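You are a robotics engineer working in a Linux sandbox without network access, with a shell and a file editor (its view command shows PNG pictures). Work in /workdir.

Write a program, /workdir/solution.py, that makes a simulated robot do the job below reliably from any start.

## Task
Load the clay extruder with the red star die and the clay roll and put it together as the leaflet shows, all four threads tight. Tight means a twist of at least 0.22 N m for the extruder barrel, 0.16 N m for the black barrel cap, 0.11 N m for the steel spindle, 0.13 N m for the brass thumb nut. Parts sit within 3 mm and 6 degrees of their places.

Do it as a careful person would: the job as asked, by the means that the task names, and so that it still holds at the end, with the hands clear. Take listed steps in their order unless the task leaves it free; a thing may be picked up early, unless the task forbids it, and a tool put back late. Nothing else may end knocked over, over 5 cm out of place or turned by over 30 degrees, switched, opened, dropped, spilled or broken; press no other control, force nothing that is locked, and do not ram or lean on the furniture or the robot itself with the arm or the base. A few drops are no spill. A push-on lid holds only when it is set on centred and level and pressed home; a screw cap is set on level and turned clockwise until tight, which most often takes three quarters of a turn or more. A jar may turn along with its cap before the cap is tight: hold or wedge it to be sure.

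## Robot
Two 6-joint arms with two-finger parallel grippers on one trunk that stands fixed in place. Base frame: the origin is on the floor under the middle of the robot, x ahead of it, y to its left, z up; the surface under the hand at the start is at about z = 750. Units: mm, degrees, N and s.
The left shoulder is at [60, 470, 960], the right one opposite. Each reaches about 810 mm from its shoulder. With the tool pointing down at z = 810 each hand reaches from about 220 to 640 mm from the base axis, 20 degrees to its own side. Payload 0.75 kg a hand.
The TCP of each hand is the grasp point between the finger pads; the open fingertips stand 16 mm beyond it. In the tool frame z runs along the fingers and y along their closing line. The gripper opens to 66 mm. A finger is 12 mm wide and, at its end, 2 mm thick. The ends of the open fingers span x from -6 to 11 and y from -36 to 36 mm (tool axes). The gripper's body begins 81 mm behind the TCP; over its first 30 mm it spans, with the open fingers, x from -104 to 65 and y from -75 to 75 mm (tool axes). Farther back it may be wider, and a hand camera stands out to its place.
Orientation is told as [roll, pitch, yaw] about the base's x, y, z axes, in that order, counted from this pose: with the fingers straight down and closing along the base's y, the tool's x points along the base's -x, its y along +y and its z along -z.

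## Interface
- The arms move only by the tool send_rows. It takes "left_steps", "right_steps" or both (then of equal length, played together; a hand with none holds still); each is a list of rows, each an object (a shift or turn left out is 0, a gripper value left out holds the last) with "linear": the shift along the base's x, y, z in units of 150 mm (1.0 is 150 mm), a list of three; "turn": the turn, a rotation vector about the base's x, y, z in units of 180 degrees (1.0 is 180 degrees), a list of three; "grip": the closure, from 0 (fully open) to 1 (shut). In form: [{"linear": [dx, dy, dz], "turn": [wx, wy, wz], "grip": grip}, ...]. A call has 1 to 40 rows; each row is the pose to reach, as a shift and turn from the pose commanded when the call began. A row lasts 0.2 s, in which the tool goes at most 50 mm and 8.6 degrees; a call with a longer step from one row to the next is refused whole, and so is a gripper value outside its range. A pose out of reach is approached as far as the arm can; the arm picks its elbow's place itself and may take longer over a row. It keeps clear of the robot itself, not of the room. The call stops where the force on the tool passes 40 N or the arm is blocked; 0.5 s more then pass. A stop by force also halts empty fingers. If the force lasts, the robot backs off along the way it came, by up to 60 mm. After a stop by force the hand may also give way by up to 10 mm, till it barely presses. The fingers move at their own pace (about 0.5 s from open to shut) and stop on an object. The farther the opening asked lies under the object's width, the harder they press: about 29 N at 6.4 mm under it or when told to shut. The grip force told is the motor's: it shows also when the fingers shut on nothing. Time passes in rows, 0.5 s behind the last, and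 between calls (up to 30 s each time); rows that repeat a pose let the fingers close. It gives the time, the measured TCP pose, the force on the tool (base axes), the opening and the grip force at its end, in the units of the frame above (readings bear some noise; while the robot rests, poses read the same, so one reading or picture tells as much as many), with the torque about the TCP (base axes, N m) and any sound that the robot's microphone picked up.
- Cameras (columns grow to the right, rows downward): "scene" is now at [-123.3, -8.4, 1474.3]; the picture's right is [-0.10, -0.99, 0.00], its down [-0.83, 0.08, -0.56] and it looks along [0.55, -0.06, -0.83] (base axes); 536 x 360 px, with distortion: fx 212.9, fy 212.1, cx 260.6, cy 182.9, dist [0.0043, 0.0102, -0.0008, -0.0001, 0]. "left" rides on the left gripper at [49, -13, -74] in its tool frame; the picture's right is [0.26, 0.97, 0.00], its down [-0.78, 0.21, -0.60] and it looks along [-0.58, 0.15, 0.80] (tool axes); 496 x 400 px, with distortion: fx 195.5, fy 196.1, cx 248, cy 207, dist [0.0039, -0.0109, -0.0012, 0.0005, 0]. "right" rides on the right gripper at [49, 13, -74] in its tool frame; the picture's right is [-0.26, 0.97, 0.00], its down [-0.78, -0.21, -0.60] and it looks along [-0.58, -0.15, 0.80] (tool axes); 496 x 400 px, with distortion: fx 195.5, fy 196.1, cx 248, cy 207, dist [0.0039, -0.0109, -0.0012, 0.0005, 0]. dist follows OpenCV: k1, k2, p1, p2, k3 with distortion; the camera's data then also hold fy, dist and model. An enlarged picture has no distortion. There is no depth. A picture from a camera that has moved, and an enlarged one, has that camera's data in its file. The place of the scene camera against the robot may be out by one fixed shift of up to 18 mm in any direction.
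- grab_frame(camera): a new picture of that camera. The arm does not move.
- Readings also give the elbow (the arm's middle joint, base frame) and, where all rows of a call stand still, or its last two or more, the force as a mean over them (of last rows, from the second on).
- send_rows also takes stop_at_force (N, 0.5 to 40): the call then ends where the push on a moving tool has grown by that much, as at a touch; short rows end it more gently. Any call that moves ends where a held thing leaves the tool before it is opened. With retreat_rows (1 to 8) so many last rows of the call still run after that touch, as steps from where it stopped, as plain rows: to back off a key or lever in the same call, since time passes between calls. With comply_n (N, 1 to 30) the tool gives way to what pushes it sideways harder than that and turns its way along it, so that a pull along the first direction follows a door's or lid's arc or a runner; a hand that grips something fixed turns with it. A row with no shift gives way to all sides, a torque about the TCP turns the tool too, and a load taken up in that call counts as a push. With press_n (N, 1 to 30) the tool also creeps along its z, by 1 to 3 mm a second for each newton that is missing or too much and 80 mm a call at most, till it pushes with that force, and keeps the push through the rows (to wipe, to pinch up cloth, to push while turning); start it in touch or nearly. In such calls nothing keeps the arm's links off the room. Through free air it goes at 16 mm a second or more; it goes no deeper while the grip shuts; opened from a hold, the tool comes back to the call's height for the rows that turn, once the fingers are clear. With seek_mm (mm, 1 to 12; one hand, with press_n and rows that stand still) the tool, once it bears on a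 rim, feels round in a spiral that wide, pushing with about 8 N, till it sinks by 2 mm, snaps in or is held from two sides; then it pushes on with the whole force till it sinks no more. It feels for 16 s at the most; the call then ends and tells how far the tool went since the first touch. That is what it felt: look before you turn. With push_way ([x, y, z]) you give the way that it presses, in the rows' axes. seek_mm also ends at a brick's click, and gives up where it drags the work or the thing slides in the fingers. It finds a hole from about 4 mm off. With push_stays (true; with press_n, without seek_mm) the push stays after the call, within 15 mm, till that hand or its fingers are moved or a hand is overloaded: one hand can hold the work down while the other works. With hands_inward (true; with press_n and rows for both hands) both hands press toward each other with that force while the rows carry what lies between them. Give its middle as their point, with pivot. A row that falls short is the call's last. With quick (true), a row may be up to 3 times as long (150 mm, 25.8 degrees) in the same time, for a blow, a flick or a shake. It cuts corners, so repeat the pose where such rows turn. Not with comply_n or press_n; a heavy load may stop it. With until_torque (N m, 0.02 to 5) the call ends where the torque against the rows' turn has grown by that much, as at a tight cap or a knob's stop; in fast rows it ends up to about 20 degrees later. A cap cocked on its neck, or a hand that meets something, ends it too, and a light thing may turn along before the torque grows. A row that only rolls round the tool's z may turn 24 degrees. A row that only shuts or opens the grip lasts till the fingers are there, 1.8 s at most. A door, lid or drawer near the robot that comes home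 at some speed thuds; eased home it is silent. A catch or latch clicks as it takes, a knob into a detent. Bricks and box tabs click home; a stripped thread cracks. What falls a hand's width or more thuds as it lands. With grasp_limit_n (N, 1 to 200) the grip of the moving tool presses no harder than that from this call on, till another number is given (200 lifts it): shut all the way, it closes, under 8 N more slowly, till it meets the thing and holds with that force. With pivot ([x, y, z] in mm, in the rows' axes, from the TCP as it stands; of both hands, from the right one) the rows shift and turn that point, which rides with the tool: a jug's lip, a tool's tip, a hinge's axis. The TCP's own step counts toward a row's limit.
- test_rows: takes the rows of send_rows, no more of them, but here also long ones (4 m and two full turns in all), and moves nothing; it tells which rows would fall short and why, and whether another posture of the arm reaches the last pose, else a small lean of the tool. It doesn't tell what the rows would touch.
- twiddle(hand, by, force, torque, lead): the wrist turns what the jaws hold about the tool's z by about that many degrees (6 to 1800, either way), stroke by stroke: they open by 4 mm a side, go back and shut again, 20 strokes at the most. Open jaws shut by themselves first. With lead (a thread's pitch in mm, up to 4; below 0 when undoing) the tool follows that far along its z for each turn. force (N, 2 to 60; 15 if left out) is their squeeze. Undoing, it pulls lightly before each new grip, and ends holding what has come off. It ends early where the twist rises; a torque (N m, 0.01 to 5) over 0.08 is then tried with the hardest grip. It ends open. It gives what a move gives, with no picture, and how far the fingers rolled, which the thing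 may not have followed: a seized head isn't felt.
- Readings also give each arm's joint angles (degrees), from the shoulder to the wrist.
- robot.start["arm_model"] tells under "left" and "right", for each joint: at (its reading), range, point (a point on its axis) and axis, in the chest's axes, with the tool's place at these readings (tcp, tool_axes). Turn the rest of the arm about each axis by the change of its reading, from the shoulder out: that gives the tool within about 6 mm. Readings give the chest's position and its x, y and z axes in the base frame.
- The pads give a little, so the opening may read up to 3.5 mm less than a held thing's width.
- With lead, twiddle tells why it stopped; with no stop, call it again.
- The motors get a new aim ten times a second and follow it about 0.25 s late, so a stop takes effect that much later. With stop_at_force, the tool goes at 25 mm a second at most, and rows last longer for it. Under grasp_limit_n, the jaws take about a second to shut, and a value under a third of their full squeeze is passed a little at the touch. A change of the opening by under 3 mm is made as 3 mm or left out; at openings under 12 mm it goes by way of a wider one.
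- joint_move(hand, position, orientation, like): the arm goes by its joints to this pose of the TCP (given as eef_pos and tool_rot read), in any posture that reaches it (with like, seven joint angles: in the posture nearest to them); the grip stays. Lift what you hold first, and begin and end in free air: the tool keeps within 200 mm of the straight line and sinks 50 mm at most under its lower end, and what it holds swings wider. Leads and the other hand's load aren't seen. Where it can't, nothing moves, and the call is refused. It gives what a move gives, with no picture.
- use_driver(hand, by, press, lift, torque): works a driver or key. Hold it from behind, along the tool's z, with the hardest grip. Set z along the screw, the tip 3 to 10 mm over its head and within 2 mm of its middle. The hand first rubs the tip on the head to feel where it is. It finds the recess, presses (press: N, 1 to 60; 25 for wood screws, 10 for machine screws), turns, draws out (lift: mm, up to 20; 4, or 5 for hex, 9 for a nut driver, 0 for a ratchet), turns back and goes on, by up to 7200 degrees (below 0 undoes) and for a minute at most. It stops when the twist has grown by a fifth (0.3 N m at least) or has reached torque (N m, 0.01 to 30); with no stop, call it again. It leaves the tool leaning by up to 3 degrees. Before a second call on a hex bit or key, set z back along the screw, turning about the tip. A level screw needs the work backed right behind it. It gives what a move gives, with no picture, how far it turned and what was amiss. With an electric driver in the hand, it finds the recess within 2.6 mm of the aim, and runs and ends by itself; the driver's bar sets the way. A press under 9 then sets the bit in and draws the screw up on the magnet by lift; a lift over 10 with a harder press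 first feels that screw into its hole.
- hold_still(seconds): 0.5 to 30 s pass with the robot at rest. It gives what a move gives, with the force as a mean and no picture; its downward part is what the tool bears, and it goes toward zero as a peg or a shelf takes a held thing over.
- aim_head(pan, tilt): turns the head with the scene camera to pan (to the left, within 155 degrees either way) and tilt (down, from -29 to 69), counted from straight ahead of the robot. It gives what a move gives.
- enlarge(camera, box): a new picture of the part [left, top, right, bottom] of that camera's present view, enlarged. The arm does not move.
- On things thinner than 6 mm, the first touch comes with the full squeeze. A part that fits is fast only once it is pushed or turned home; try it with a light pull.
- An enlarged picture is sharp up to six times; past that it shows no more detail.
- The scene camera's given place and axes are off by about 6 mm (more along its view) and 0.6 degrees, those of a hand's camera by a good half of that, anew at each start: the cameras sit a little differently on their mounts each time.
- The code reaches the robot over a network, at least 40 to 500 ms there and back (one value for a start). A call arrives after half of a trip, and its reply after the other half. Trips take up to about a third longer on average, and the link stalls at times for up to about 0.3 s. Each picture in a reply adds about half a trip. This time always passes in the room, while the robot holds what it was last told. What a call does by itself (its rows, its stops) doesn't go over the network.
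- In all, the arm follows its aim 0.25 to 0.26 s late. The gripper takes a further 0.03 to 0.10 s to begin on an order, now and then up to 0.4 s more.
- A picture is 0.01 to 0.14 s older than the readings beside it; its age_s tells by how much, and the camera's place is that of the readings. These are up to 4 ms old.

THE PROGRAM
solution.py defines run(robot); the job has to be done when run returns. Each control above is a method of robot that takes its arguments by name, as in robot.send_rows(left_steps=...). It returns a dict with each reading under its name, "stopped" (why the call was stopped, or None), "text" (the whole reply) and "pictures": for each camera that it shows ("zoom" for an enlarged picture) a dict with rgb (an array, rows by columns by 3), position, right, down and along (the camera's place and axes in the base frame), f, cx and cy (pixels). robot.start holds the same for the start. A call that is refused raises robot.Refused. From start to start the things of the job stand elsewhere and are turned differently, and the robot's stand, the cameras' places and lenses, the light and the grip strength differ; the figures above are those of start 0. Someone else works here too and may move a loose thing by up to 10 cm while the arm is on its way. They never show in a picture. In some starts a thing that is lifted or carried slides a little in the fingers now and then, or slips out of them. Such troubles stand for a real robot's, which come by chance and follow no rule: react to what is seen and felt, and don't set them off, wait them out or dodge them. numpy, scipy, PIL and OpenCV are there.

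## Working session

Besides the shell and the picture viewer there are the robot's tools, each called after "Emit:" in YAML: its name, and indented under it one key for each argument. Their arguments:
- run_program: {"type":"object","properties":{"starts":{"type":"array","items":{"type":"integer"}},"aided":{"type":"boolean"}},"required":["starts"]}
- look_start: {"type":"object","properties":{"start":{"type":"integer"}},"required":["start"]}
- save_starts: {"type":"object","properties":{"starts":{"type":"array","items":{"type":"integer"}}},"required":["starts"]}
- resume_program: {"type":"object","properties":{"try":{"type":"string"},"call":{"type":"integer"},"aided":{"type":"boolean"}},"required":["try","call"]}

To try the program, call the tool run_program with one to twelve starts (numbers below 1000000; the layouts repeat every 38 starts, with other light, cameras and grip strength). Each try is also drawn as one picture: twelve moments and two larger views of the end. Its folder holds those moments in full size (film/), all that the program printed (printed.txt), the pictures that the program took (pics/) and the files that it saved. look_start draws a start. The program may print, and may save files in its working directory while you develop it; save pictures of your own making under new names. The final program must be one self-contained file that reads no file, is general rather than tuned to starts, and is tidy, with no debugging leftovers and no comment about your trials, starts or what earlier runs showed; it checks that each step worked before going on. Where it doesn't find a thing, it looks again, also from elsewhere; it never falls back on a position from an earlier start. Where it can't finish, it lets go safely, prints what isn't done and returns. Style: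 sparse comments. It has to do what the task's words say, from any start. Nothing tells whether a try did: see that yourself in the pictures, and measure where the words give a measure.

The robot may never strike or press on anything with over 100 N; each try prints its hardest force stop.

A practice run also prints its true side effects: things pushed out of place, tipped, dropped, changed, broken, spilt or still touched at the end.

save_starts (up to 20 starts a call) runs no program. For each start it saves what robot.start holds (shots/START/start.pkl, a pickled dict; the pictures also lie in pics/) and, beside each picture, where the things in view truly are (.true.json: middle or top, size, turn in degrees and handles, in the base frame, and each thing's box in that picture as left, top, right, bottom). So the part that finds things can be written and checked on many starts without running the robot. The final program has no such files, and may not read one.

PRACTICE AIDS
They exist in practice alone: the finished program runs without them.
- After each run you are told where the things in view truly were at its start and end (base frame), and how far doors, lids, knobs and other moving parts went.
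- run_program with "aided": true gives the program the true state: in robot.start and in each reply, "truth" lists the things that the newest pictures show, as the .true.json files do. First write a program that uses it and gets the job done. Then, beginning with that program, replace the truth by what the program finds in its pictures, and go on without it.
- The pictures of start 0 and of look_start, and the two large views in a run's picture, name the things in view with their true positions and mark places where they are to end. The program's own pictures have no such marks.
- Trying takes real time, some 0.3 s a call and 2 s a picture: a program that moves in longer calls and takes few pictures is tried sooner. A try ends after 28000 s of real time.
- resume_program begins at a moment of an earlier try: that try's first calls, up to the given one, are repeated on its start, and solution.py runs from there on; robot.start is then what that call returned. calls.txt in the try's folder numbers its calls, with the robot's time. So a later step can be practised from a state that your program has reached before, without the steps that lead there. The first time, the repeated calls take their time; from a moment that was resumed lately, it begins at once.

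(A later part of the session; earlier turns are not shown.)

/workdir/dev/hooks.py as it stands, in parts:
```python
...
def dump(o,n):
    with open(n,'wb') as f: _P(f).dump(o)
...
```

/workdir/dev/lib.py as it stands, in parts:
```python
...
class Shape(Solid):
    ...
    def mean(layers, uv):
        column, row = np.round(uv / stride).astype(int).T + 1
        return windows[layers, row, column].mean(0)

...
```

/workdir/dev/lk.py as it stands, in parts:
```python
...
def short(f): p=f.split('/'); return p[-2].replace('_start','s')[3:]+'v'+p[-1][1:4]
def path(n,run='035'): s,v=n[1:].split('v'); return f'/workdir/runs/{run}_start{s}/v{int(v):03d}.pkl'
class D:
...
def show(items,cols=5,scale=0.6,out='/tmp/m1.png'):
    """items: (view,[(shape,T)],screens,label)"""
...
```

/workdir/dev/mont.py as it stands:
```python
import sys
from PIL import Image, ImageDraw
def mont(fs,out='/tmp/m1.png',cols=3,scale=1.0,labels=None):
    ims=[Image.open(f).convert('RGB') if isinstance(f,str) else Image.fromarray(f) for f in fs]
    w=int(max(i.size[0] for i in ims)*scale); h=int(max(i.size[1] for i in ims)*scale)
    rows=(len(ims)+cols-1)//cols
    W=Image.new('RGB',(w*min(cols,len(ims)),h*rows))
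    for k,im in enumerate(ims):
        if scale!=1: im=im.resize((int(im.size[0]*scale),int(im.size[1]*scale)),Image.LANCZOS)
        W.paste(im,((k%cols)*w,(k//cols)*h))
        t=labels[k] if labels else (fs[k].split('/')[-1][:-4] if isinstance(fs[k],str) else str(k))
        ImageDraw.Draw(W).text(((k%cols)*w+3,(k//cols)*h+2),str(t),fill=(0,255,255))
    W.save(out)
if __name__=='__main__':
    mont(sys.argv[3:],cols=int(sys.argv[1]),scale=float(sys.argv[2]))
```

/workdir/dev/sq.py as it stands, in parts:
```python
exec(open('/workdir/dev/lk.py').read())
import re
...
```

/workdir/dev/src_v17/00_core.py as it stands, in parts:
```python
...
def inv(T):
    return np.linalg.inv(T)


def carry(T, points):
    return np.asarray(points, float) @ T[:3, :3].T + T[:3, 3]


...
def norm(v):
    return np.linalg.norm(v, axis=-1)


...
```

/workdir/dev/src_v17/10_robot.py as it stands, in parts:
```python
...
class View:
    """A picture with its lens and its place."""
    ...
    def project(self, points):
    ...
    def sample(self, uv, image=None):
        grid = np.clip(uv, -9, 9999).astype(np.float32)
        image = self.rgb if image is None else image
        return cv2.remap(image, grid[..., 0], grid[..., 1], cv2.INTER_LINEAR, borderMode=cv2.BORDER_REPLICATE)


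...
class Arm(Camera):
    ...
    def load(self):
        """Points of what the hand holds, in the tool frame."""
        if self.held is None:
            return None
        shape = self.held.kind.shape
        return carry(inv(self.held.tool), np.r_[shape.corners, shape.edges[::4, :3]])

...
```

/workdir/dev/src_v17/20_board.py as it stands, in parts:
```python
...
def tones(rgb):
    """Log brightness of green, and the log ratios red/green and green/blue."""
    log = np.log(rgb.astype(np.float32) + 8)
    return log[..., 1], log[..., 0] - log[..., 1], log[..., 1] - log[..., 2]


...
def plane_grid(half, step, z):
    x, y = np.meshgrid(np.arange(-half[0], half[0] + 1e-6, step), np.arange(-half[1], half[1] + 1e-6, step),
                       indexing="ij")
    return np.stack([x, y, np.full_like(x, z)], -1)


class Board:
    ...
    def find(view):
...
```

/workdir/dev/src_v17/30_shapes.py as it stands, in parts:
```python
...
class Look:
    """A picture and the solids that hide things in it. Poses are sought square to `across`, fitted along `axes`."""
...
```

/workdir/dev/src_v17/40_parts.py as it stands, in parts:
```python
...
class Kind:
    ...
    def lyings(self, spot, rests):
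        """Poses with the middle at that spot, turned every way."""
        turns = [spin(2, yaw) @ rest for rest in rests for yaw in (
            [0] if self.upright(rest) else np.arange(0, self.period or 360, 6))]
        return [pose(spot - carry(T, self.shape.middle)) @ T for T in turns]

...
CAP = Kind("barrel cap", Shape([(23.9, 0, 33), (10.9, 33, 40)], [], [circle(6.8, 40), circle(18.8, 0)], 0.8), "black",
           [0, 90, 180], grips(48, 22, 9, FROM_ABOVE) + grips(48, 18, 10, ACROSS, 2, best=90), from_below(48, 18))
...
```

View /workdir/runs/075_start399/pics/471_zoom.png

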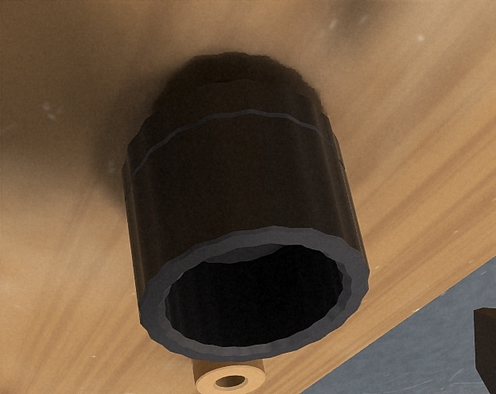

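```bash
cd /workdir/dev; cat src/30_shapes.py
```

```text
# ---------------------------------------------------------------- shapes and their edges in pictures

def circle(radius, z, count=None, x=0.0):
    """An edge as rows of a point and the step to the next one."""
    count = count or int(np.clip(radius * 2.4, 16, 48))
    a = np.linspace(0, 2 * np.pi, count, endpoint=False)
    cos, sin, step = np.cos(a), np.sin(a), 2 * np.pi * radius / count
    return np.c_[x + radius * cos, radius * sin, np.full(count, z), -step * sin, step * cos, np.zeros(count)]


def segment(a, b, step=3.0):
    a, b = np.array(a, float), np.array(b, float)
    count = int(np.clip(norm(b - a) / step, 4, 20))
    return np.c_[a + np.outer((np.arange(count) + 0.5) / count, b - a), np.tile((b - a) / count, (count, 1))]


def rectangle(x0, x1, y0, y1, z):
    corners = [(x0, y0, z), (x1, y0, z), (x1, y1, z), (x0, y1, z)]
    return np.concatenate([segment(corners[k - 1], corners[k]) for k in range(4)])


class Solid:
    """A union of convex pieces, each given by its corner points."""

    def __init__(self, pieces):
        self.pieces = [np.array(piece, float) for piece in pieces]
        planes = [np.unique(ConvexHull(piece).equations.round(5), axis=0) for piece in self.pieces]
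        self.starts = np.cumsum([0] + [len(p) for p in planes[:-1]])
        self.planes = np.concatenate(planes)
        self.corners = np.concatenate(self.pieces)
        self.middle = (self.corners.min(0) + self.corners.max(0)) / 2
        self.radius = norm(self.corners - self.middle).max()

    def gap(self, points):
        """A lower bound of each point's distance; negative inside."""
        heights = points @ self.planes[:, :3].T + self.planes[:, 3]
        return np.maximum.reduceat(heights, self.starts, axis=-1).min(-1)

    def hides(self, points, eye, grow=-0.15):
        near, far = (p @ self.planes[:, :3].T + self.planes[:, 3] - grow for p in (points, eye))
        cut = near / np.where(near == far, 1e-9, near - far)
        enter = np.maximum.reduceat(np.where(near > 0, np.where(far > 0, 2, cut), 0), self.starts, axis=-1)
        leave = np.minimum.reduceat(np.where(far > 0, cut, 1), self.starts, axis=-1)
        return (enter < leave).any(-1)


def drum_corners(radius, low, high, x=0.0):
    return np.r_[circle(radius, low, 20, x), circle(radius, high, 20, x)][:, :3]


def block_corners(*limits):
    return np.array(list(itertools.product(limits[:2], limits[2:4], limits[4:])), float)


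class Shape(Solid):
    """Drums (radius, low, high, x) and blocks (x0, x1, y0, y1, z0, z1), with further edges drawn on them."""

    def __init__(self, drums=(), blocks=(), marks=(), rounding=0.0, rims=True):
        self.drums = [tuple(drum) + (0.0,) * (4 - len(drum)) for drum in drums]
        super().__init__([drum_corners(*drum) for drum in self.drums] + [block_corners(*b) for b in blocks])
        lines = [(edges, 0 * UP, 0 * UP) for edges in marks]
        for radius, low, high, x in self.drums if rims else ():
            for z, face in ((low, -UP), (high, UP)):
                lines.append((circle(radius, z, x=x), circle(radius, 0)[:, :3] / radius, face))
        for limits in np.reshape(blocks, (-1, 3, 2)) if rims else ():
            for axis, i, j in itertools.product(range(3), (0, 1), (0, 1)):
                along, one, other = np.roll(np.eye(3), -axis, 0)
                corner = one * limits[:, i] + other * limits[:, j]
                ends = [corner + along * limits[:, k] for k in (0, 1)]
                lines.append((segment(*ends), one * (2 * i - 1), other * (2 * j - 1)))
        self.edges = np.concatenate([edges for edges, _, _ in lines])
        self.faces = np.concatenate([np.stack(np.broadcast_arrays(edges[:, :3], a, b)[1:], 1) for edges, a, b in lines])
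        beyond = self.edges[:, None, :3] + 0.5 * self.faces - 0.4 * self.faces[:, ::-1]
        self.faces *= rounding * (self.gap(beyond) > 0).all(1)[:, None, None]
        self.skin = self.spread_points(0.8)

    def spread_points(self, inset, step=4.0):
        """Points just under the surface."""
        low, high = self.corners.min(0), self.corners.max(0)
        step = max(step, self.radius / 11)
        axes = [np.linspace(a + inset, b - inset, int((b - a) / step) + 2) for a, b in zip(low, high)]
        points = np.stack(np.meshgrid(*axes), -1).reshape(-1, 3)
        gap = self.gap(points)
        return points[(gap < -inset / 2) & (gap > -step)]

    def outline(self, eye):
        """The edge points that can be seen from there, with their directions."""
        facing = np.einsum("nij,nj->ni", self.faces, eye - self.edges[:, :3])
        shares = unit(np.where((facing > 0).all(1, keepdims=True), 1.0, np.abs(facing[:, ::-1])))
        edges, insets = [self.edges], [np.einsum("ni,nij->nj", shares - 1, self.faces)]
        for radius, low, high, x in self.drums:
            d = eye[:2] - [x, 0]
            if norm(d) > radius + 1:
                for a in np.arctan2(d[1], d[0]) + np.array([-1, 1]) * np.arccos(radius / norm(d)):
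                    foot = [x + radius * np.cos(a), radius * np.sin(a)]
                    edges.append(segment(foot + [low], foot + [high]))
                    insets.append(0 * edges[-1][:, :3])
        edges, insets = np.concatenate(edges), np.concatenate(insets)
        return np.c_[edges[:, :3] + insets, edges[:, 3:]][~self.hides(edges[:, :3], eye)]


def detail(whole, shape):
    """A piece of a larger solid, to be fitted by itself."""
    shape.hides = whole.hides
    return shape


def tapered_square(*levels):
    """Corners and edges of a post with these (half width, height)."""
    rings = [[(x * half, y * half, z) for x, y in ((1, 1), (-1, 1), (-1, -1), (1, -1))] for half, z in levels]
    edges = [segment(ring[k - 1], ring[k], 1.2) for ring in rings for k in range(4)]
    edges += [segment(a, b, 1.0) for low, high in zip(rings, rings[1:]) for a, b in zip(low, high)]
    return np.reshape(rings, (-1, 3)), edges


def in_sight(view, points, screens):
    """Which points are in the picture and not behind one of the screens, each a solid and its pose."""
    free = (view.margin(view.project(points)) > 3) & ((points - view.eye) @ view.pose[:3, 2] > 5)
    for solid, T in screens:
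        if free.any():
            back = inv(T)
            free[free] = ~solid.hides(carry(back, points[free]), carry(back, view.eye), grow=0.8)
    return free


def drawn(shape, T, view, screens=()):
    """Visible edge points in the shape's frame, their pixels, the normals there and their shares of the whole."""
    edges = shape.outline(carry(inv(T), view.eye))
    edges = edges[in_sight(view, carry(T, edges[:, :3]), screens)]
    uv = view.project(carry(T, edges[:, :3]))
    along = view.project(carry(T, edges[:, :3] + 0.02 * edges[:, 3:])) - uv
    return edges[:, :3], uv, unit(along)[:, ::-1] * [1, -1], norm(along) / max(norm(along).sum(), 1e-9)


def pixels_per_mm(view, points):
    return view.focal[0] / np.maximum((points - view.eye) @ view.pose[:3, 2], 10)


def shading(view):
    """Brightness and colour channels in which a step of 1 is a clear edge."""
    if not hasattr(view, "shading"):
        log = np.log(cv2.GaussianBlur(view.rgb.astype(np.float32), (0, 0), 0.7) + 25)
        view.shading = np.dstack([5 * log.mean(2), 9 * (log[..., 0] - log[..., 1]), 7 * (log[..., 1] - log[..., 2])])
    return view.shading


def nearest_edges(view, uv, normals, reach, length):
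    """Offset along each normal to the likeliest edge, and that edge's strength between 0 and 1."""
    offsets = np.arange(-np.ceil(reach) - 5, np.ceil(reach) + 5.1, 0.5)
    line = uv[:, None] + normals[:, None] * offsets[:, None]
    aside = length * normals[:, None, ::-1] * [1, -1]
    halves = [sum(view.sample(line + k * way * aside, shading(view)) for k in (0.35, 1)) / 2 for way in (1, -1)]
    sharp, soft = (gaussian_filter1d(halves, s, axis=2, order=1, mode="nearest") for s in (1.4, 7.0))
    step = 9 * np.sqrt(np.maximum((sharp - 0.7 * soft).prod(0).sum(-1), 0))
    middle, before, after = step[:, 1:-1], step[:, :-2], step[:, 2:]
    strength = middle / (middle + 0.5) * ((middle >= before) & (middle >= after)) * (np.abs(offsets[1:-1]) <= reach)
    best = (strength * np.exp(-0.7 * (offsets[1:-1] / reach) ** 2)).argmax(1)
    b, m, a, s = (v[np.arange(len(uv)), best] for v in (before, middle, after, strength))
    return offsets[1:-1][best] + 0.25 * np.clip((b - a) / np.minimum(b - 2 * m + a, -1e-6), -1, 1), s


def fit_shape(shape, T, view, screens, spread, reaches, axes=np.eye(3)):
    """Fits a pose to edges; spread holds the prior's turns and shifts along the axes.

    Gives the share of the visible edges that the picture bears out, also in the worst direction, and the pose."""
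    prior, basis = T, np.kron(np.eye(2), axes)
    H = basis / np.square(spread) @ basis.T
    for reach in reaches:
        points, uv, normals, shares = drawn(shape, T, view, screens)
        if len(points) < 8:
            return 0.0, T
        scales = pixels_per_mm(view, carry(T, points))
        scale = min(np.median(scales), 6.0)
        zoom, pixels = np.maximum(scales / scale, 0.8), max(reach * scale, 1.5)
        offset, strength = nearest_edges(view, uv, normals * zoom[:, None], pixels, np.clip(scale, 1.2, 4))
        target, noise = np.sum(uv * normals, 1) + offset * zoom, pixels * zoom / 3
        for _ in range(4):
            centre, world = carry(T, shape.middle), carry(T, points)
            uv = view.project(world)
            slope = np.stack([np.sum((view.project(world + 0.1 * d) - uv) * normals, 1) for d in np.eye(3)], 1) * 10
            J, r = np.c_[np.cross(world - centre, slope) * np.pi / 180, slope], target - np.sum(uv * normals, 1)
            weighted = J * (strength / (1 + (r / noise) ** 2) ** 2 / (2 * noise) ** 2)[:, None]
            back = np.r_[turn_between(T, prior), carry(prior, shape.middle) - centre]
            x = np.linalg.solve(H + weighted.T @ J, H @ back + weighted.T @ r)
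            T = nudged(T, x[3:], x[:3], centre)
    hits = np.clip(2.6 * strength - 0.35, 0, 1) * (np.abs(r) < 2.6 * noise)
    borne, every, few = (normals.T * hits * shares) @ normals, (normals.T * shares) @ normals, np.eye(2) / len(hits)
    worst = np.linalg.eigvals(np.linalg.solve(every + few, borne + hits @ shares * few)).real.min()
    return (hits @ shares + worst) / 2, T


def pooled(field, stride, pad):
    size = (stride + 1) | 1
    field = cv2.GaussianBlur(cv2.dilate(field, np.ones((size, size), np.uint8)), (0, 0), 0.4 * stride)
    return np.pad(field[::stride, ::stride], pad)


def edge_fields(view):
    """Edge strength in eight directions."""
    if not hasattr(view, "fields"):
        sharp = 0.6 * (shading(view) - 0.7 * cv2.GaussianBlur(shading(view), (0, 0), 3.5))
        gx, gy = cv2.Sobel(sharp, -1, 1, 0), cv2.Sobel(sharp, -1, 0, 1)
        xx, xy, yy = ((a * b).sum(2) for a, b in ((gx, gx), (gx, gy), (gy, gy)))
        step, angle = np.sqrt(xx + yy), np.arctan2(2 * xy, xx - yy)
        strength = step ** 2 / (step ** 2 + 0.16) * (step > 0.75 * cv2.dilate(step, np.ones((5, 5), np.uint8)))
        view.fields = [(strength * np.maximum(np.cos(angle - k * np.pi / 4), 0) ** 3).astype(np.float32)
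                       for k in range(8)]
    return view.fields


def search(shape, poses, view, screens, span, step, paint=None, across=UP):
    """Slides each pose's outline over the picture. Gives (score, pose moved square to `across`), best first."""
    scale = pixels_per_mm(view, carry(poses[0], shape.middle))
    stride = max(int(round(step * scale)), 1)
    cells = int(span * scale / stride) + 1
    fields = [pooled(field, stride, cells + 1) for field in edge_fields(view)]
    fields = [field - 0.7 * cv2.blur(field, (13, 13)) for field in fields]
    if paint is not None:
        fields.append(np.pad(cv2.blur(paint, (stride, stride))[::stride, ::stride], cells + 1))
    windows = np.lib.stride_tricks.sliding_window_view(np.array(fields), (2 * cells + 1,) * 2, axis=(1, 2))

    def around(layers, uv):
        column, row = np.round(uv / stride).astype(int).T + 1
        return windows[layers, row, column]

    found = []
    for T in poses:
        _, uv, normals, shares = drawn(shape, T, view, screens)
        if len(uv) < 12:
            continue
        ways = np.round(np.arctan2(normals[:, 1], normals[:, 0]) * 8 / np.pi).astype(int) % 8
        score = np.tensordot(shares, around(ways, uv), 1)
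        if paint is not None:
            skin = carry(T, shape.skin[::len(shape.skin) // 90 + 1])
            score = score + 0.4 * around(8, np.clip(view.project(skin), 0, view.size - 1)).mean(0)
        moved = (np.array(np.unravel_index(score.argmax(), score.shape))[::-1] - cells) * stride
        middle = carry(T, shape.middle)
        ray = view.ray(view.project(middle) + moved)
        found.append((score.max(), pose(view.eye + ray * ((middle - view.eye) @ across) / (ray @ across) - middle) @ T))
    return sorted(found, key=lambda pair: -pair[0])


class Look:
    """A picture and the solids that hide things in it. Poses are sought square to `across`, fitted along `axes`."""

    def __init__(self, view, screens, across=UP, axes=np.eye(3)):
        self.view, self.screens, self.across, self.axes = view, screens, across, axes

    def fit(self, shape, T, spread, reaches=(2.5, 1.5, 0.8, 0.45)):
        return fit_shape(shape, T, self.view, self.screens, spread, reaches, self.axes)

    def find(self, shape, guesses, span, spread):
        """(support, pose) of the best fit within span of a guess; the first guess is favoured."""
        found = [T for some in (guesses[:1], guesses[1:]) if some for _, T in search(
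            shape, some, self.view, self.screens, span, 0.6, across=self.across)[:min(4 + len(some) // 8, 16)]]
        fits = [self.fit(shape, T, spread) for T in found + guesses[:1]]
        counts = [len(drawn(shape, T, self.view, self.screens)[0]) for _, T in fits]
        fits = [(support * min(count / 30, 1) ** 0.5, T) for (support, T), count in zip(fits, counts)]

        def merit(fit):
            moved = norm(carry(fit[1], shape.middle) - carry(guesses[0], shape.middle))
            return fit[0] - min(0.008 * (moved + norm(turn_between(guesses[0], fit[1]))), 0.1)

        return max(fits, key=merit)
```

```bash
cd /workdir/dev; cat src/60_survey.py; grep -n "def tones" -A22 src/20_board.py; cat lk.py; ls /workdir/runs/075_start399/pics | sed -n '1,400p' | tr '\n' ' ' | cut -c1-200; cat /workdir/runs/075_start399/pics/471_zoom.json
```

```text
# ---------------------------------------------------------------- finding the things with the scene camera

def paints(rgb, wood):
    """Where each colour is, judged against the board's wood. Glare pulls every colour toward white."""
    light, red, yellow = (a - b for a, b in zip(tones(cv2.GaussianBlur(rgb, (0, 0), 0.7)), tones(wood)))
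    tint, burnt = red - 0.68 * yellow, rgb.min(2) > 205
    neutral = (yellow < -0.12) & (red > -0.26) & (red < 0.05) | burnt
    brass = (yellow > 0.18) & (red < 0.6 * yellow) | (tint < -0.09) & (red > -0.33) & (light > 0.1)
    dark = (light < -0.45) & (yellow < -0.05) & (red > -0.27) & (red < 0.05)
    masks = {"green": (tint < -0.11) & (red + 0.3 * yellow < -0.35),
             "red": (tint > 0.14) & (yellow < -0.21) & (yellow > -0.5),
             "clay": (tint > 0.12) & (yellow > -0.24) & (yellow < 0.6 * red - 0.11),
             "orange": (red > 0.12) & (red > 0.6 * yellow) & (yellow > 0.6 * red - 0.13),
             "brass": brass + 0.5 * burnt * ~brass,
             "yellow": brass | (red < -0.09) & (red > -0.36) & (yellow > -0.14) & (light > -0.5),
             "black": dark | neutral & (light < -0.27) & (red > -0.23),
             "white": neutral & (light > -0.05),
             "pale": (yellow < -0.09) & (red > -0.33) & (light > -0.8),
             "paper": (yellow < -0.08) & (red > -0.24) & (light > -0.4),
             "grey": neutral & (light > -1.1),
             "blue": yellow < -0.6}
    return {name: (mask * (rgb.max(2) > 0)).astype(np.float32) for name, mask in masks.items()}


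def footprint(view, solid, T, grow=0):
    mask = np.zeros(view.size[::-1], np.uint8)
    for piece in solid.pieces:
        uv = np.clip(view.project(carry(T, piece)), -9999, 9999)
        cv2.fillConvexPoly(mask, cv2.convexHull(uv.round().astype(np.int32)), 1)
    return cv2.dilate(mask, np.ones((2 * grow + 1,) * 2, np.uint8)) > 0


def faces_back(view, screens, stand):
    """Whether the dark face of the stop is at the wrong end of the rails, or is missing at the right one."""
    evidence = 0.0
    for sign, T in ((1, stand), (-1, stand @ spin(2, 180))):
        eye = carry(inv(T), view.eye) - (0, 43, 12)
        bands = [carry(T @ pose((0, 43.2 + 2.7 * np.sign(eye[1]), z), (90, 0, 0)), plane_grid((22, 1.5), 1.0, 0.0))
                 for z in (8.5, 15.5)]
        free = in_sight(view, np.reshape(bands, (-1, 3)), screens + [(BRIDGE, T)])
        if abs(eye[1]) > 0.3 * norm(eye) and free.mean() > 0.7:
            floor, face = (np.median(tones(view.sample(view.project(band)))[0]) for band in bands)
            evidence += sign * (floor - face - 0.35)
    note("stop", evidence)
    return evidence < -0.05


def top_view(tiles, frame, low=(-260, -680), high=(400, 680)):
    """The tiles joined into one view straight down, at a pixel a millimetre on the board."""
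    eye, axes = carry(inv(frame), tiles[0].eye), frame[:3, :3].T
    view = View({"rgb": np.zeros((high[0] - low[0], high[1] - low[1], 3), np.uint8), "f": eye[2],
                 "cx": high[1] - eye[1], "cy": high[0] - eye[0], "position": tiles[0].eye,
                 "right": -axes[1], "down": -axes[0], "along": -axes[2]})
    y, x = np.meshgrid(high[1] - np.arange(view.size[0]), high[0] - np.arange(view.size[1]))
    grid, best = carry(frame, np.stack([x, y, 0 * x], -1)), np.zeros(x.shape)
    for tile in tiles:
        uv = tile.project(grid)
        better = tile.margin(uv) > best
        view.rgb[better], best[better] = tile.sample(uv)[better], tile.margin(uv)[better]
    return view


class Survey:
    """Finds things by colour and outline in one view."""

    def __init__(self, room, view, wood):
        self.room, self.view = room, view
        self.paints = paints(view.rgb, wood)
        self.screens, self.scores = [], {}
        v, u = np.indices(view.size[::-1])
        rays = np.dstack([(np.dstack([u, v]) - view.centre) / view.focal, np.ones(u.shape)]) @ view.pose[:3, :3].T
        ground = view.eye + rays * (TABLE_Z - view.eye[2]) / np.minimum(rays[..., 2:], -0.01)
        ahead, aside, _ = np.moveaxis(carry(inv(room.frame), ground), -1, 0)
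        known = erode(view.rgb.max(2) > 0, 13)
        view.fields = [field * known for field in edge_fields(view)]
        self.open = known & (ahead > -200) & (ahead < 390) & (np.abs(aside) < np.minimum(650, 630 + ahead))
        self.behind_board = ahead > BOARD_HALF[0] + 20
        for solid, T in room.fixed:
            self.explain(solid, T)

    def explain(self, solid, T):
        self.screens.append((solid, T))
        self.open &= ~footprint(self.view, solid, T, 3)
        covered = footprint(self.view, solid, T, 1)
        for paint in self.paints.values():
            paint[covered] = 0

    def find_leaflet(self):
        lean, view = spin(1, 26), copy.copy(self.view)
        view.fields = [field * self.behind_board for field in view.fields]
        poses = [self.room.frame @ pose((225, 0, TABLE_Z - BOARD_Z), (0, 0, yaw)) @ lean for yaw in range(-14, 15)]
        found = search(LEAFLET_FOOT, poses, view, (), 90, 2, self.paints["paper"])
        place = found[0][1] @ inv(lean)
        self.room.fixed.append((LEAFLET, place))
        self.explain(LEAFLET, place)

    def grounded(self, shape, T):
        """Slides the pose along the line of sight till it rests."""
        ray = carry(T, shape.middle) - self.view.eye
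        moves = np.outer(np.arange(-40, 80, 0.5), ray / ray[2])
        return pose(moves[(self.room.clearance(shape, T, moves) > -0.3).argmax()]) @ T

    def lowest(self, kind, T):
        """The pose as it rests; a long flat thing that reaches over an edge lies with its middle lowest."""
        shape, poses = kind.shape, [T]
        if kind.period:
            flat = nudged(T, turn=np.degrees(np.cross(T[:3, 2], UP)), about=carry(T, shape.middle))
            poses += self.room.tipped([flat], carry(T, shape.middle), shape.radius, range(0, 15, 2))
        poses = [self.grounded(shape, T) for T in poses]
        return min(poses, key=lambda G: carry(G, shape.middle)[2] - 1.5 * (G is poses[0]))

    def guesses(self, kind, spot, rests):
        poses, within = kind.lyings(spot, rests), min(kind.shape.radius, 30)
        return poses + self.room.tipped(filter(kind.upright, poses), spot, within, (-10, 15, 30, 45))

    def judge(self, kind, T):
        """Refines a guess; gives how well the picture bears it out, and the pose."""
        shape, loose = kind.shape, kind is not STAND
        tilt = 8 if loose and self.room.edge_near(carry(T, shape.middle), shape.radius / 1.5) is not None else 0.2
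        T = self.lowest(kind, T) if loose else shift(z=BOARD_Z - T[2, 3]) @ T
        support, T = fit_shape(shape, T, self.view, self.screens, (tilt, tilt, 6, 5, 5, 0.3), (4, 2.5, 1.6))
        T = self.lowest(kind, T) if loose else T
        skin = carry(T, shape.skin)
        free = in_sight(self.view, skin, self.screens)
        if free.mean() < 0.25:
            return 0.0, T
        colour = self.view.sample(self.view.project(skin[free])[None], self.paints[kind.colour]).mean()
        body, halo = footprint(self.view, shape, T, 2), footprint(self.view, shape, T, 6)
        spill = self.paints[kind.colour][halo & ~body].mean()
        support *= 1.0 if min(abs(T[2, 2] - rest[2, 2]) for rest in kind.rests) < 0.06 else 0.93
        return support * (0.3 + 0.7 * min(1.3 * colour, 1)) * (1 - spill) * min(free.mean() + 0.4, 1), T

    def spots(self, kind, count):
        """Middles of clusters of edges, those of the right colour first."""
        size = int(1.4 * kind.shape.radius * pixels_per_mm(self.view, self.room.frame[:3, 3])) | 1
        ways = [cv2.blur(field * (field > 0.3) * self.open, (size, size)) for field in edge_fields(self.view)]
        rounded = sum(ways) - np.abs(sum(way * np.exp(0.25j * np.pi * k) for k, way in enumerate(ways))) / 0.8
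        paint = self.paints[kind.colour]
        around = np.maximum(cv2.blur(paint, (3 * size, size)), cv2.blur(paint, (size, 3 * size)))
        paint = np.maximum(cv2.blur(paint * self.open, (size, size)) - around, 0)
        density = cv2.GaussianBlur(np.sqrt(np.maximum(rounded + 0.2 * sum(ways), 0)) * (paint + 0.06), (0, 0), size / 6)
        height = BOARD_Z + carry(kind.rests[0], kind.shape.middle)[2]
        for _ in range(count):
            _, peak, _, uv = cv2.minMaxLoc(density)
            if peak < 0.003:
                break
            cv2.circle(density, uv, size, 0, -1)
            ray = self.view.ray(np.array(uv))
            yield self.view.eye + ray * (height - self.view.eye[2]) / ray[2]

    def find(self, kind, last=None):
        """(score, pose); the place where the thing was last seen has the benefit of the doubt."""
        best = (0.0, None) if last is None else self.judge(kind, last)
        if best[0] > 0.55:
            return best[0] + 0.25, best[1]
        for rests, trust in ((kind.rests[:1], 1.0), (kind.rests[1:], 0.88)):
            for rank, spot in enumerate(self.spots(kind, 12) if rests and best[0] < 0.7 else ()):
                found = search(kind.shape, self.guesses(kind, spot, rests), self.view, (),
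                               10 + kind.shape.radius / 3, 2, self.paints[kind.colour])
                judged = [self.judge(kind, T) for _, T in found[:6 if kind is STAND else 3]]
                best = max([best] + [(trust * score, T) for score, T in judged], key=first)
                if best[0] > (0.85 if rank < 5 else 0.55):
                    break
        return best

    def find_all(self, kinds, least):
        """Places of these things; the clearest are settled first, so that no spot is taken twice."""
        places = {}
        for wanted in (0.65, least):
            found = {kind: self.find(kind, self.room.places.get(kind)) for kind in kinds if kind not in places}
            while found and max(map(first, found.values())) > wanted:
                kind = max(found, key=lambda kind: found[kind][0])
                note("survey", kind, *found[kind])
                self.scores[kind], places[kind] = found.pop(kind)
                self.explain(kind.shape, places[kind])
                covered = footprint(self.view, kind.shape, places[kind])
                for other, (_, T) in list(found.items()):
                    if T is not None and (covered & footprint(self.view, other.shape, T)).any():
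                        found[other] = self.find(other, T)
        return places
8:def tones(rgb):
9-    """Log brightness of green, and the log ratios red/green and green/blue."""
10-    log = np.log(rgb.astype(np.float32) + 8)
11-    return log[..., 1], log[..., 0] - log[..., 1], log[..., 1] - log[..., 2]
12-
13-
14-def true_tones(rgb, wood):
15-    """Tones freed of the camera's colour cast, which shows in the colour that it gives the board."""
16-    (light, red, yellow), (_, wood_red, wood_yellow) = tones(rgb), tones(wood)
17-    return light, red - wood_red + 0.21, yellow - wood_yellow + 0.36
18-
19-
20-def woody(rgb, wood):
21-    light, red, yellow = true_tones(cv2.GaussianBlur(rgb, (0, 0), 0.8), wood)
22-    return ((light > 3.8) & (red > 0.07) & (red < 0.5) & (yellow > 0.12) & (yellow < 0.75)
23-            & (red < 1.1 * yellow + 0.05) & (red > 0.3 * yellow))
24-
25-
26-def erode(mask, size):
27-    return cv2.erode(mask.astype(np.uint8), np.ones((size, size), np.uint8)) > 0
28-
29-
30-def masked_blur(image, mask, sigma):
exec(open('/workdir/dev/dv.py').read()); exec(open('/workdir/dev/dev.py').read())
import glob,collections,re
note=lambda *a:None
def dumps(pat='035_*',kind=None):
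    for f in sorted(glob.glob(f'/workdir/runs/{pat}/v*.pkl')):
        if kind is None or glob.glob(f[:-4]+'_'+kind+'.jpg'): yield f
def short(f): p=f.split('/'); return p[-2].replace('_start','s')[3:]+'v'+p[-1][1:4]
def path(n,run='035'): s,v=n[1:].split('v'); return f'/workdir/runs/{run}_start{s}/v{int(v):03d}.pkl'
class D:
    def __init__(s,f):
        s.f=f; s.name=short(f); s.view,s.screens,s.kind,s.by,s.across,s.axes,s.finds,s.places=load(f); s.look=Look(s.view,s.screens,s.across,s.axes)
        s.support,s.T=max([f[4:] for f in s.finds],key=first) if s.finds else (0,None)
def show(items,cols=5,scale=0.6,out='/tmp/m1.png'):
    """items: (view,[(shape,T)],screens,label)"""
    ims=[]
    for v,it,sc,label in items:
        im=overlay(v,it,screens=sc)[...,::-1].copy()
        im=cv2.resize(im,(int(496*scale),int(496*scale*items[0][0].size[1]/items[0][0].size[0])),interpolation=cv2.INTER_AREA)
        cv2.putText(im,label,(3,13),0,0.42,(0,0,0),3); cv2.putText(im,label,(3,13),0,0.42,(255,255,255),1); ims.append(im)
    while len(ims)%cols: ims.append(0*ims[0])
    cv2.imwrite(out,np.vstack([np.hstack(ims[i:i+cols]) for i in range(0,len(ims),cols)]))
000_left.json 000_left.png 000_right.json 000_right.png 000_scene.json 000_scene.png 004_scene.json 004_scene.png 005_zoom.json 005_zoom.png 006_zoom.json 006_zoom.png 007_zoom.json 007_zoom.png 008_z
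{"position": [485.3, -122.9, 866.6], "right": [0.846, 0.5189, 0.1228], "down": [0.0426, -0.2952, 0.9544], "along": [0.5314, -0.8023, -0.2718], "f": 574.6, "cx": 263.2, "cy": 481.7, "age_s": 0.036}
```

```bash
cd /workdir/dev; cat dv.py; cat > /tmp/c1.py <<'E'
exec(open('/workdir/dev/lk.py').read())
import os
rows=[]
for f in sorted(glob.glob('/workdir/runs/0[3-7]*/v*_cap.jpg')):
    p=re.sub(r'_cap.jpg','.pkl',f)
    if not os.path.exists(p): continue
    try: d=D(p)
    except Exception as e: continue
    if d.by=='sight' and d.T is not None:
        rows.append((p,round(d.support,2),round(d.T[2,2],2)))
print(len(rows)); print(collections.Counter(round(r[2]) for r in rows))
print([ (short(r[0]),r[1],r[2]) for r in rows if r[2]<0.9 or r[1]<0.8])
pickle.dump(rows,open('/tmp/caprows.pkl','wb'))
E
python3 /tmp/c1.py
```

```text
import os
os.makedirs('/tmp/dv',exist_ok=True); _cwd=os.getcwd(); os.chdir('/tmp/dv')
exec(''.join(open(f).read() for f in sorted(__import__('glob').glob('/workdir/dev/src/*.py')))); exec(open('/workdir/dev/hooks.py').read()); os.chdir(_cwd)
import sys; sys.path.insert(0,"/workdir/dev")
from mont import mont
68
Counter({1: 67, -1: 1})
[('s64v044', np.float64(0.43), np.float64(-0.89))]
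```

```bash
cd /workdir/runs/075_start399; ls pics | grep -E '^(4[3-9]|5|6|7)[0-9]+_zoom.png' | tr '\n' ' '; sed -n 425,500p calls.txt | cut -c1-90
```

```text
432_zoom.png 444_zoom.png 451_zoom.png 452_zoom.png 453_zoom.png 454_zoom.png 455_zoom.png 456_zoom.png 457_zoom.png 458_zoom.png 459_zoom.png 460_zoom.png 461_zoom.png 462_zoom.png 463_zoom.png 464_zoom.png 465_zoom.png 466_zoom.png 471_zoom.png 481_zoom.png 484_zoom.png 488_zoom.png 514_zoom.png 520_zoom.png 524_zoom.png 550_zoom.png 554_zoom.png 559_zoom.png 619_zoom.png 621_zoom.png 629_zoom.png 634_zoom.png 635_zoom.png 636_zoom.png 637_zoom.png 638_zoom.png 639_zoom.png 640_zoom.png 641_zoom.png 642_zoom.png 643_zoom.png 644_zoom.png 645_zoom.png 646_zoom.png 647_zoom.png 648_zoom.png 649_zoom.png 650_zoom.png 651_zoom.png 652_zoom.png 653_zoom.png 654_zoom.png 655_zoom.png 656_zoom.png 657_zoom.png 658_zoom.png 659_zoom.png 660_zoom.png 664_zoom.png 665_zoom.png 666_zoom.png 667_zoom.png 668_zoom.png 669_zoom.png 670_zoom.png 671_zoom.png 672_zoom.png 673_zoom.png 674_zoom.png 675_zoom.png 676_zoom.png 677_zoom.png 678_zoom.png 679_zoom.png 680_zoom.png 681_zoom.png 684_zoom.png 685_zoom.png 686_zoom.png 687_zoom.png 688_zoom.png 689_zoom.png 690_zoom.png 691_zoom.png 692_zoom.png 693_zoom.png 694_zoom.png 695_zoom.png 696_zoom.png 697_zoom.png 698_zoom.png 699_zoom.png 700_zoom.png 704_zoom.png 705_zoom.png 706_zoom.png 707_zoom.png 708_zoom.png 709_zoom.png 710_zoom.png 711_zoom.png 712_zoom.png 713_zoom.png 714_zoom.png 715_zoom.png 716_zoom.png 717_zoom.png 718_zoom.png 719_zoom.png 720_zoom.png 723_zoom.png 724_zoom.png 725_zoom.png 726_zoom.png 727_zoom.png 728_zoom.png 729_zoom.png 730_zoom.png 731_zoom.png 732_zoom.png 733_zoom.png 734_zoom.png 735_zoom.png 736_zoom.png 737_zoom.png 738_zoom.png 739_zoom.png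 744_zoom.png 751_zoom.png 752_zoom.png 753_zoom.png 754_zoom.png 755_zoom.png 756_zoom.png 757_zoom.png 758_zoom.png 759_zoom.png 760_zoom.png 761_zoom.png 762_zoom.png 763_zoom.png 764_zoom.png 765_zoom.png 766_zoom.png 767_zoom.png 768_zoom.png 769_zoom.png 770_zoom.png 771_zoom.png 772_zoom.png 773_zoom.png 774_zoom.png 775_zoom.png 776_zoom.png 777_zoom.png 780_zoom.png 781_zoom.png 782_zoom.png 783_zoom.png 784_zoom.png 785_zoom.png 786_zoom.png 787_zoom.png 788_zoom.png 789_zoom.png 790_zoom.png 791_zoom.png 792_zoom.png 793_zoom.png 794_zoom.png 795_zoom.png 796_zoom.png 797_zoom.png 425 556.1 s send_rows
426 557.1 s send_rows
427 558.1 s send_rows
428 559.0 s send_rows
429 560.2 s send_rows
430 561.9 s send_rows
431 564.2 s send_rows
432 565.3 s hold_still
433 566.4 s hold_still
434 566.5 s enlarge
435 569.1 s joint_move
436 570.2 s hold_still
437 570.3 s enlarge
438 571.5 s joint_move
439 572.6 s hold_still
440 573.7 s hold_still
441 573.8 s enlarge
442 575.0 s send_rows
443 576.4 s send_rows
444 577.4 s send_rows
445 578.4 s send_rows
446 579.4 s send_rows
447 580.4 s send_rows
448 581.4 s send_rows
449 582.6 s send_rows
450 586.6 s send_rows
451 591.4 s send_rows
452 596.2 s send_rows
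453 601.0 s send_rows
454 605.8 s send_rows
455 610.6 s send_rows
456 615.4 s send_rows
457 620.3 s send_rows
458 625.1 s send_rows
459 629.9 s send_rows
460 634.9 s send_rows
461 639.7 s send_rows
462 644.5 s send_rows
463 645.5 s send_rows
464 646.5 s hold_still
465 646.6 s enlarge
466 647.6 s send_rows
467 649.4 s joint_move
468 650.3 s joint_move
469 651.4 s hold_still
470 651.5 s enlarge
471 652.7 s joint_move
472 653.8 s hold_still
473 654.9 s hold_still
474 655.0 s enlarge
475 656.2 s send_rows
476 657.6 s send_rows
477 658.5 s send_rows
478 659.5 s send_rows
479 660.5 s send_rows
480 661.5 s send_rows
481 662.5 s send_rows
482 663.7 s send_rows
483 667.5 s send_rows
484 672.3 s send_rows
485 677.1 s send_rows
486 681.9 s send_rows
487 686.7 s send_rows
488 691.5 s send_rows
489 696.4 s send_rows
490 701.2 s send_rows
491 706.0 s send_rows
492 710.8 s send_rows
493 715.6 s send_rows
494 720.5 s send_rows
495 725.3 s send_rows
496 726.3 s send_rows
497 727.4 s hold_still
498 727.5 s enlarge
499 728.5 s send_rows
500 730.0 s joint_move
```

```bash
cd /workdir/dev; python3 mont.py 4 0.6 $(for n in 432 444 471 481 484 488 514 520 524 550 554 559 619 621 629; do echo ../runs/075_start399/pics/${n}_zoom.png; done); cat src/10_robot.py | sed -n 1,110p
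```

```text
# ---------------------------------------------------------------- robot

class Link:
    """Passes calls to the robot and keeps the newest readings."""

    def __init__(self, robot):
        self.robot = robot
        self.state = dict(robot.start)

    def call(self, name, **arguments):
        try:
            reply = getattr(self.robot, name)(**arguments)
        except self.robot.Refused as refusal:
            raise Trouble(f"{name} was refused: {refusal}") from refusal
        self.state.update(reply)
        return reply

    def shoot(self, camera, box=None):
        if box is None:
            return self.call("grab_frame", camera=camera)["pictures"][camera]
        return self.call("enlarge", camera=camera, box=[int(v) for v in box])["pictures"]["zoom"]


class View:
    """A picture with its lens and its place."""

    def __init__(self, shot):
        self.rgb = np.ascontiguousarray(shot["rgb"][..., :3])
        self.size = np.array(self.rgb.shape[1::-1])
        self.focal = np.array([shot["f"], shot.get("fy", shot["f"])], float)
        self.centre = np.array([shot["cx"], shot["cy"]], float)
        self.dist = shot.get("dist")
        u, _, v = np.linalg.svd(np.stack([shot["right"], shot["down"], shot["along"]], 1))
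        self.told = pose(shot["position"])
        self.told[:3, :3] = u @ v
        self.pose = self.told

    @property
    def eye(self):
        return self.pose[:3, 3]

    def project(self, points):
        d = (np.asarray(points, float) - self.eye) @ self.pose[:3, :3]
        xy = d[..., :2] / np.maximum(d[..., 2:], 1e-3)
        if self.dist is not None:
            k1, k2, p1, p2, k3 = self.dist
            x, y = np.moveaxis(np.clip(xy, -3, 3), -1, 0)
            r = x * x + y * y
            gain = r * (k1 + r * (k2 + r * k3))
            bent = np.stack([x * gain + 2 * p1 * x * y + p2 * (r + 2 * x * x),
                             y * gain + 2 * p2 * x * y + p1 * (r + 2 * y * y)], -1)
            xy = xy + bent * (r < 4)[..., None]
        return xy * self.focal + self.centre

    def ray(self, uv):
        """The way that a pixel looks, leaving distortion aside."""
        return self.pose[:3, :3] @ np.r_[(uv - self.centre) / self.focal, 1]

    def margin(self, uv):
        return np.minimum(uv, self.size - 1 - uv).min(-1)

    def sample(self, uv, image=None):
        grid = np.clip(uv, -9, 9999).astype(np.float32)
        image = self.rgb if image is None else image
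        return cv2.remap(image, grid[..., 0], grid[..., 1], cv2.INTER_LINEAR, borderMode=cv2.BORDER_REPLICATE)


class Camera:
    """Wide and enlarged pictures of one camera."""

    def __init__(self, link, name):
        self.link, self.name = link, name
        self.lens = View(link.robot.start["pictures"][name])

    def wide(self):
        self.lens = View(self.link.shoot(self.name))
        self.lens.pose = self.camera_now()
        return copy.copy(self.lens)

    def close_up(self, points, most=6.0):
        """An enlarged picture that takes in these points, or None if they are out of view."""
        self.lens.pose = self.camera_now()
        uv, size = self.lens.project(points), self.lens.size
        low, high = np.clip(uv.min(0), 0, size), np.clip(uv.max(0), 0, size)
        if (high - low).min() < 2:
            return None
        half = size / 2 * np.clip(((high - low) / size).max(), 1 / most, 0.8)
        middle = np.clip((low + high) / 2, half, size - half)
        view = View(self.link.shoot(self.name, np.r_[middle - half, middle + half]))
        view.pose = self.camera_now()
        return view


class Head(Camera):
    def __init__(self, link):
        super().__init__(link, "scene")
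        self.correction = np.eye(4)

    def camera_now(self):
        return self.correction @ self.lens.told


class Arm(Camera):
    """One arm with its camera. Poses and joint angles are true ones: the readings plus fitted errors."""

    LEAST_STEP = np.array([0.04, 0.06, 0.08, 0.03, 0.03, 0.1])
    FRICTION = np.array([0.25, 0.27, 0.17, 0.08, 0.08, 0.15])
    ERROR_SPREAD = np.array([2, 1, 1, 4, 4, 4, 0.4, 0.4, 0.4, 4, 4, 4, 12, 12, 5, 0.8])
```

View /tmp/m1.png

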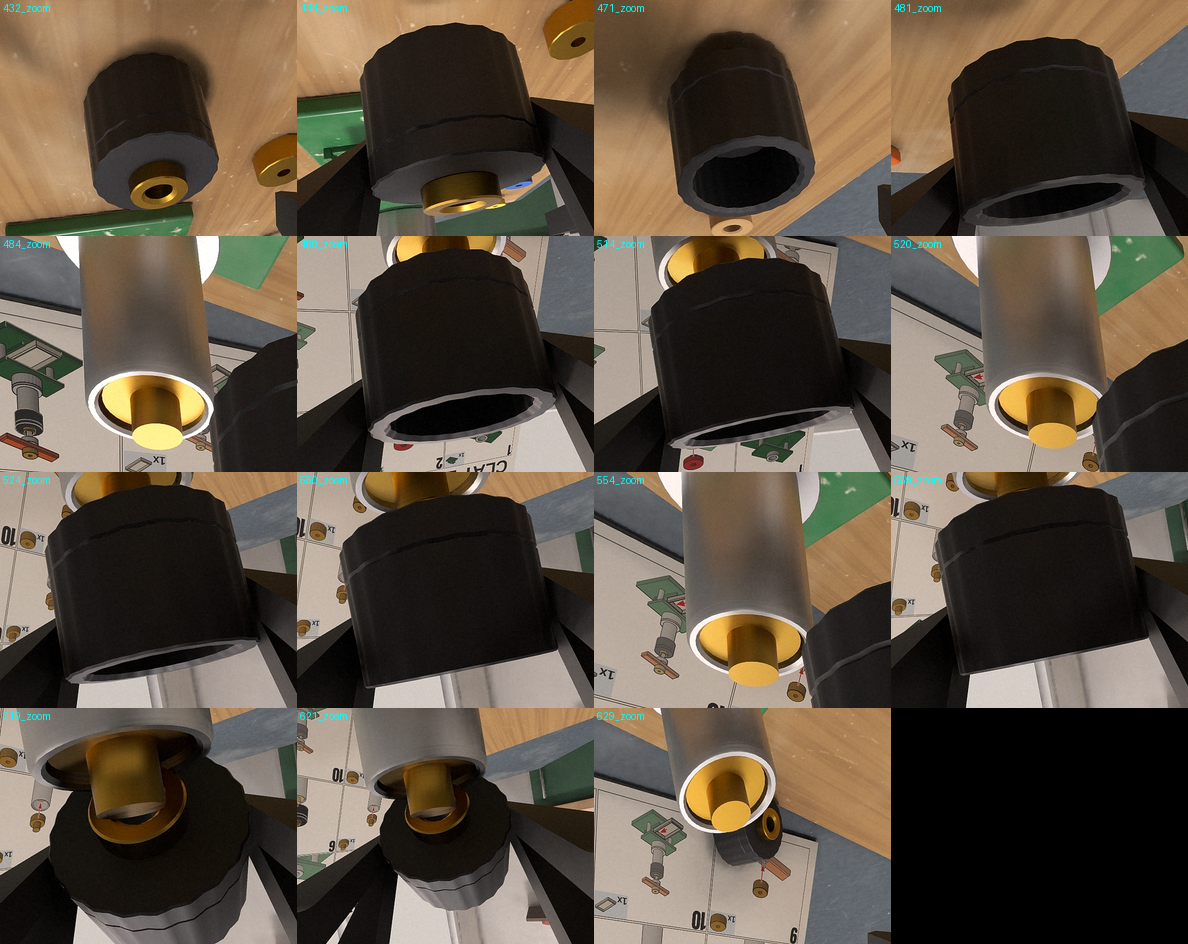

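```bash
cd /workdir/dev; cat > /tmp/c2.py <<'E'
exec(open('/workdir/dev/lk.py').read())
import json
rows=pickle.load(open('/tmp/caprows.pkl','rb'))
def stat(view,place):
    eye=carry(inv(place),view.eye)-CAP.shape.middle
    uv=view.project(carry(place,plane_grid((7,7),1.0,33.0 if eye[2]>0 else 0.0)))
    l,r,y=tones(view.sample(uv))
    return eye[2]/norm(eye),np.median(l),np.median(r),np.median(y),np.mean(r+y>0.5),np.mean(y>0.35)
S=[]
for p,s,z in rows:
    d=D(p); st=stat(d.view,d.T); S.append(st)
    if st[-1]<0.8 or z<0.9: print(d.name,s,z,np.round(st,2))
S=np.array(S); print(S.min(0).round(2),np.median(S,0).round(2),S.max(0).round(2))
def pic(n):
    j=json.load(open(f'/workdir/runs/075_start399/pics/{n}_zoom.json')); j['rgb']=cv2.imread(f'/workdir/runs/075_start399/pics/{n}_zoom.png')[...,::-1]
    return View(j)
items=[]
for n in (432,471):
    v=pic(n); L=Look(v,[])
    ray=v.ray(v.size/2); 
    for z0 in (760,):
      mid=v.eye+ray*(z0+20-v.eye[2])/ray[2]
      for rest in (CAP.rests[0],CAP.rests[2]):
        g=CAP.lyings(mid,[rest])
        s,T=L.find(CAP.shape,g,25,(5,5,5,15,15,15)); s,T=L.find(CAP.shape,[T],8,(2,2,5,15,15,15))
        print(n,round(s,2),T[2,2].round(2),carry(T,CAP.shape.middle),np.round(stat(v,T),2)); items.append((v,[(CAP.shape,T)],[],f'{n} {s:.2f}'))
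show(items,4)
E
python3 /tmp/c2.py
```

```text
s64v044 0.43 -0.89 [-0.13  4.85 -0.26  0.35  0.    0.55]
s163v050 0.92 1.0 [0.94 4.19 0.27 1.01 0.83 0.78]
s163v049 0.93 1.0 [0.95 4.17 0.27 0.98 0.83 0.78]
[-0.13  3.22 -0.26  0.35  0.    0.55] [0.61 3.84 0.29 1.01 1.   0.99] [0.95 4.85 0.39 1.31 1.   1.  ]
432 0.54 1.0 [ 522.29 -168.66  780.26] [0.57 3.64 0.34 1.04 1.   1.  ]
432 0.75 -1.0 [ 525.15 -182.94  783.53] [-0.65  3.61  0.35  0.98  1.    1.  ]
471 0.8 1.0 [ 548.86 -212.82  779.89] [0.56 2.48 0.   0.   0.   0.  ]
471 0.55 -1.0 [ 540.49 -206.56  780.51] [-0.63  2.64  0.05  0.    0.    0.  ]
```

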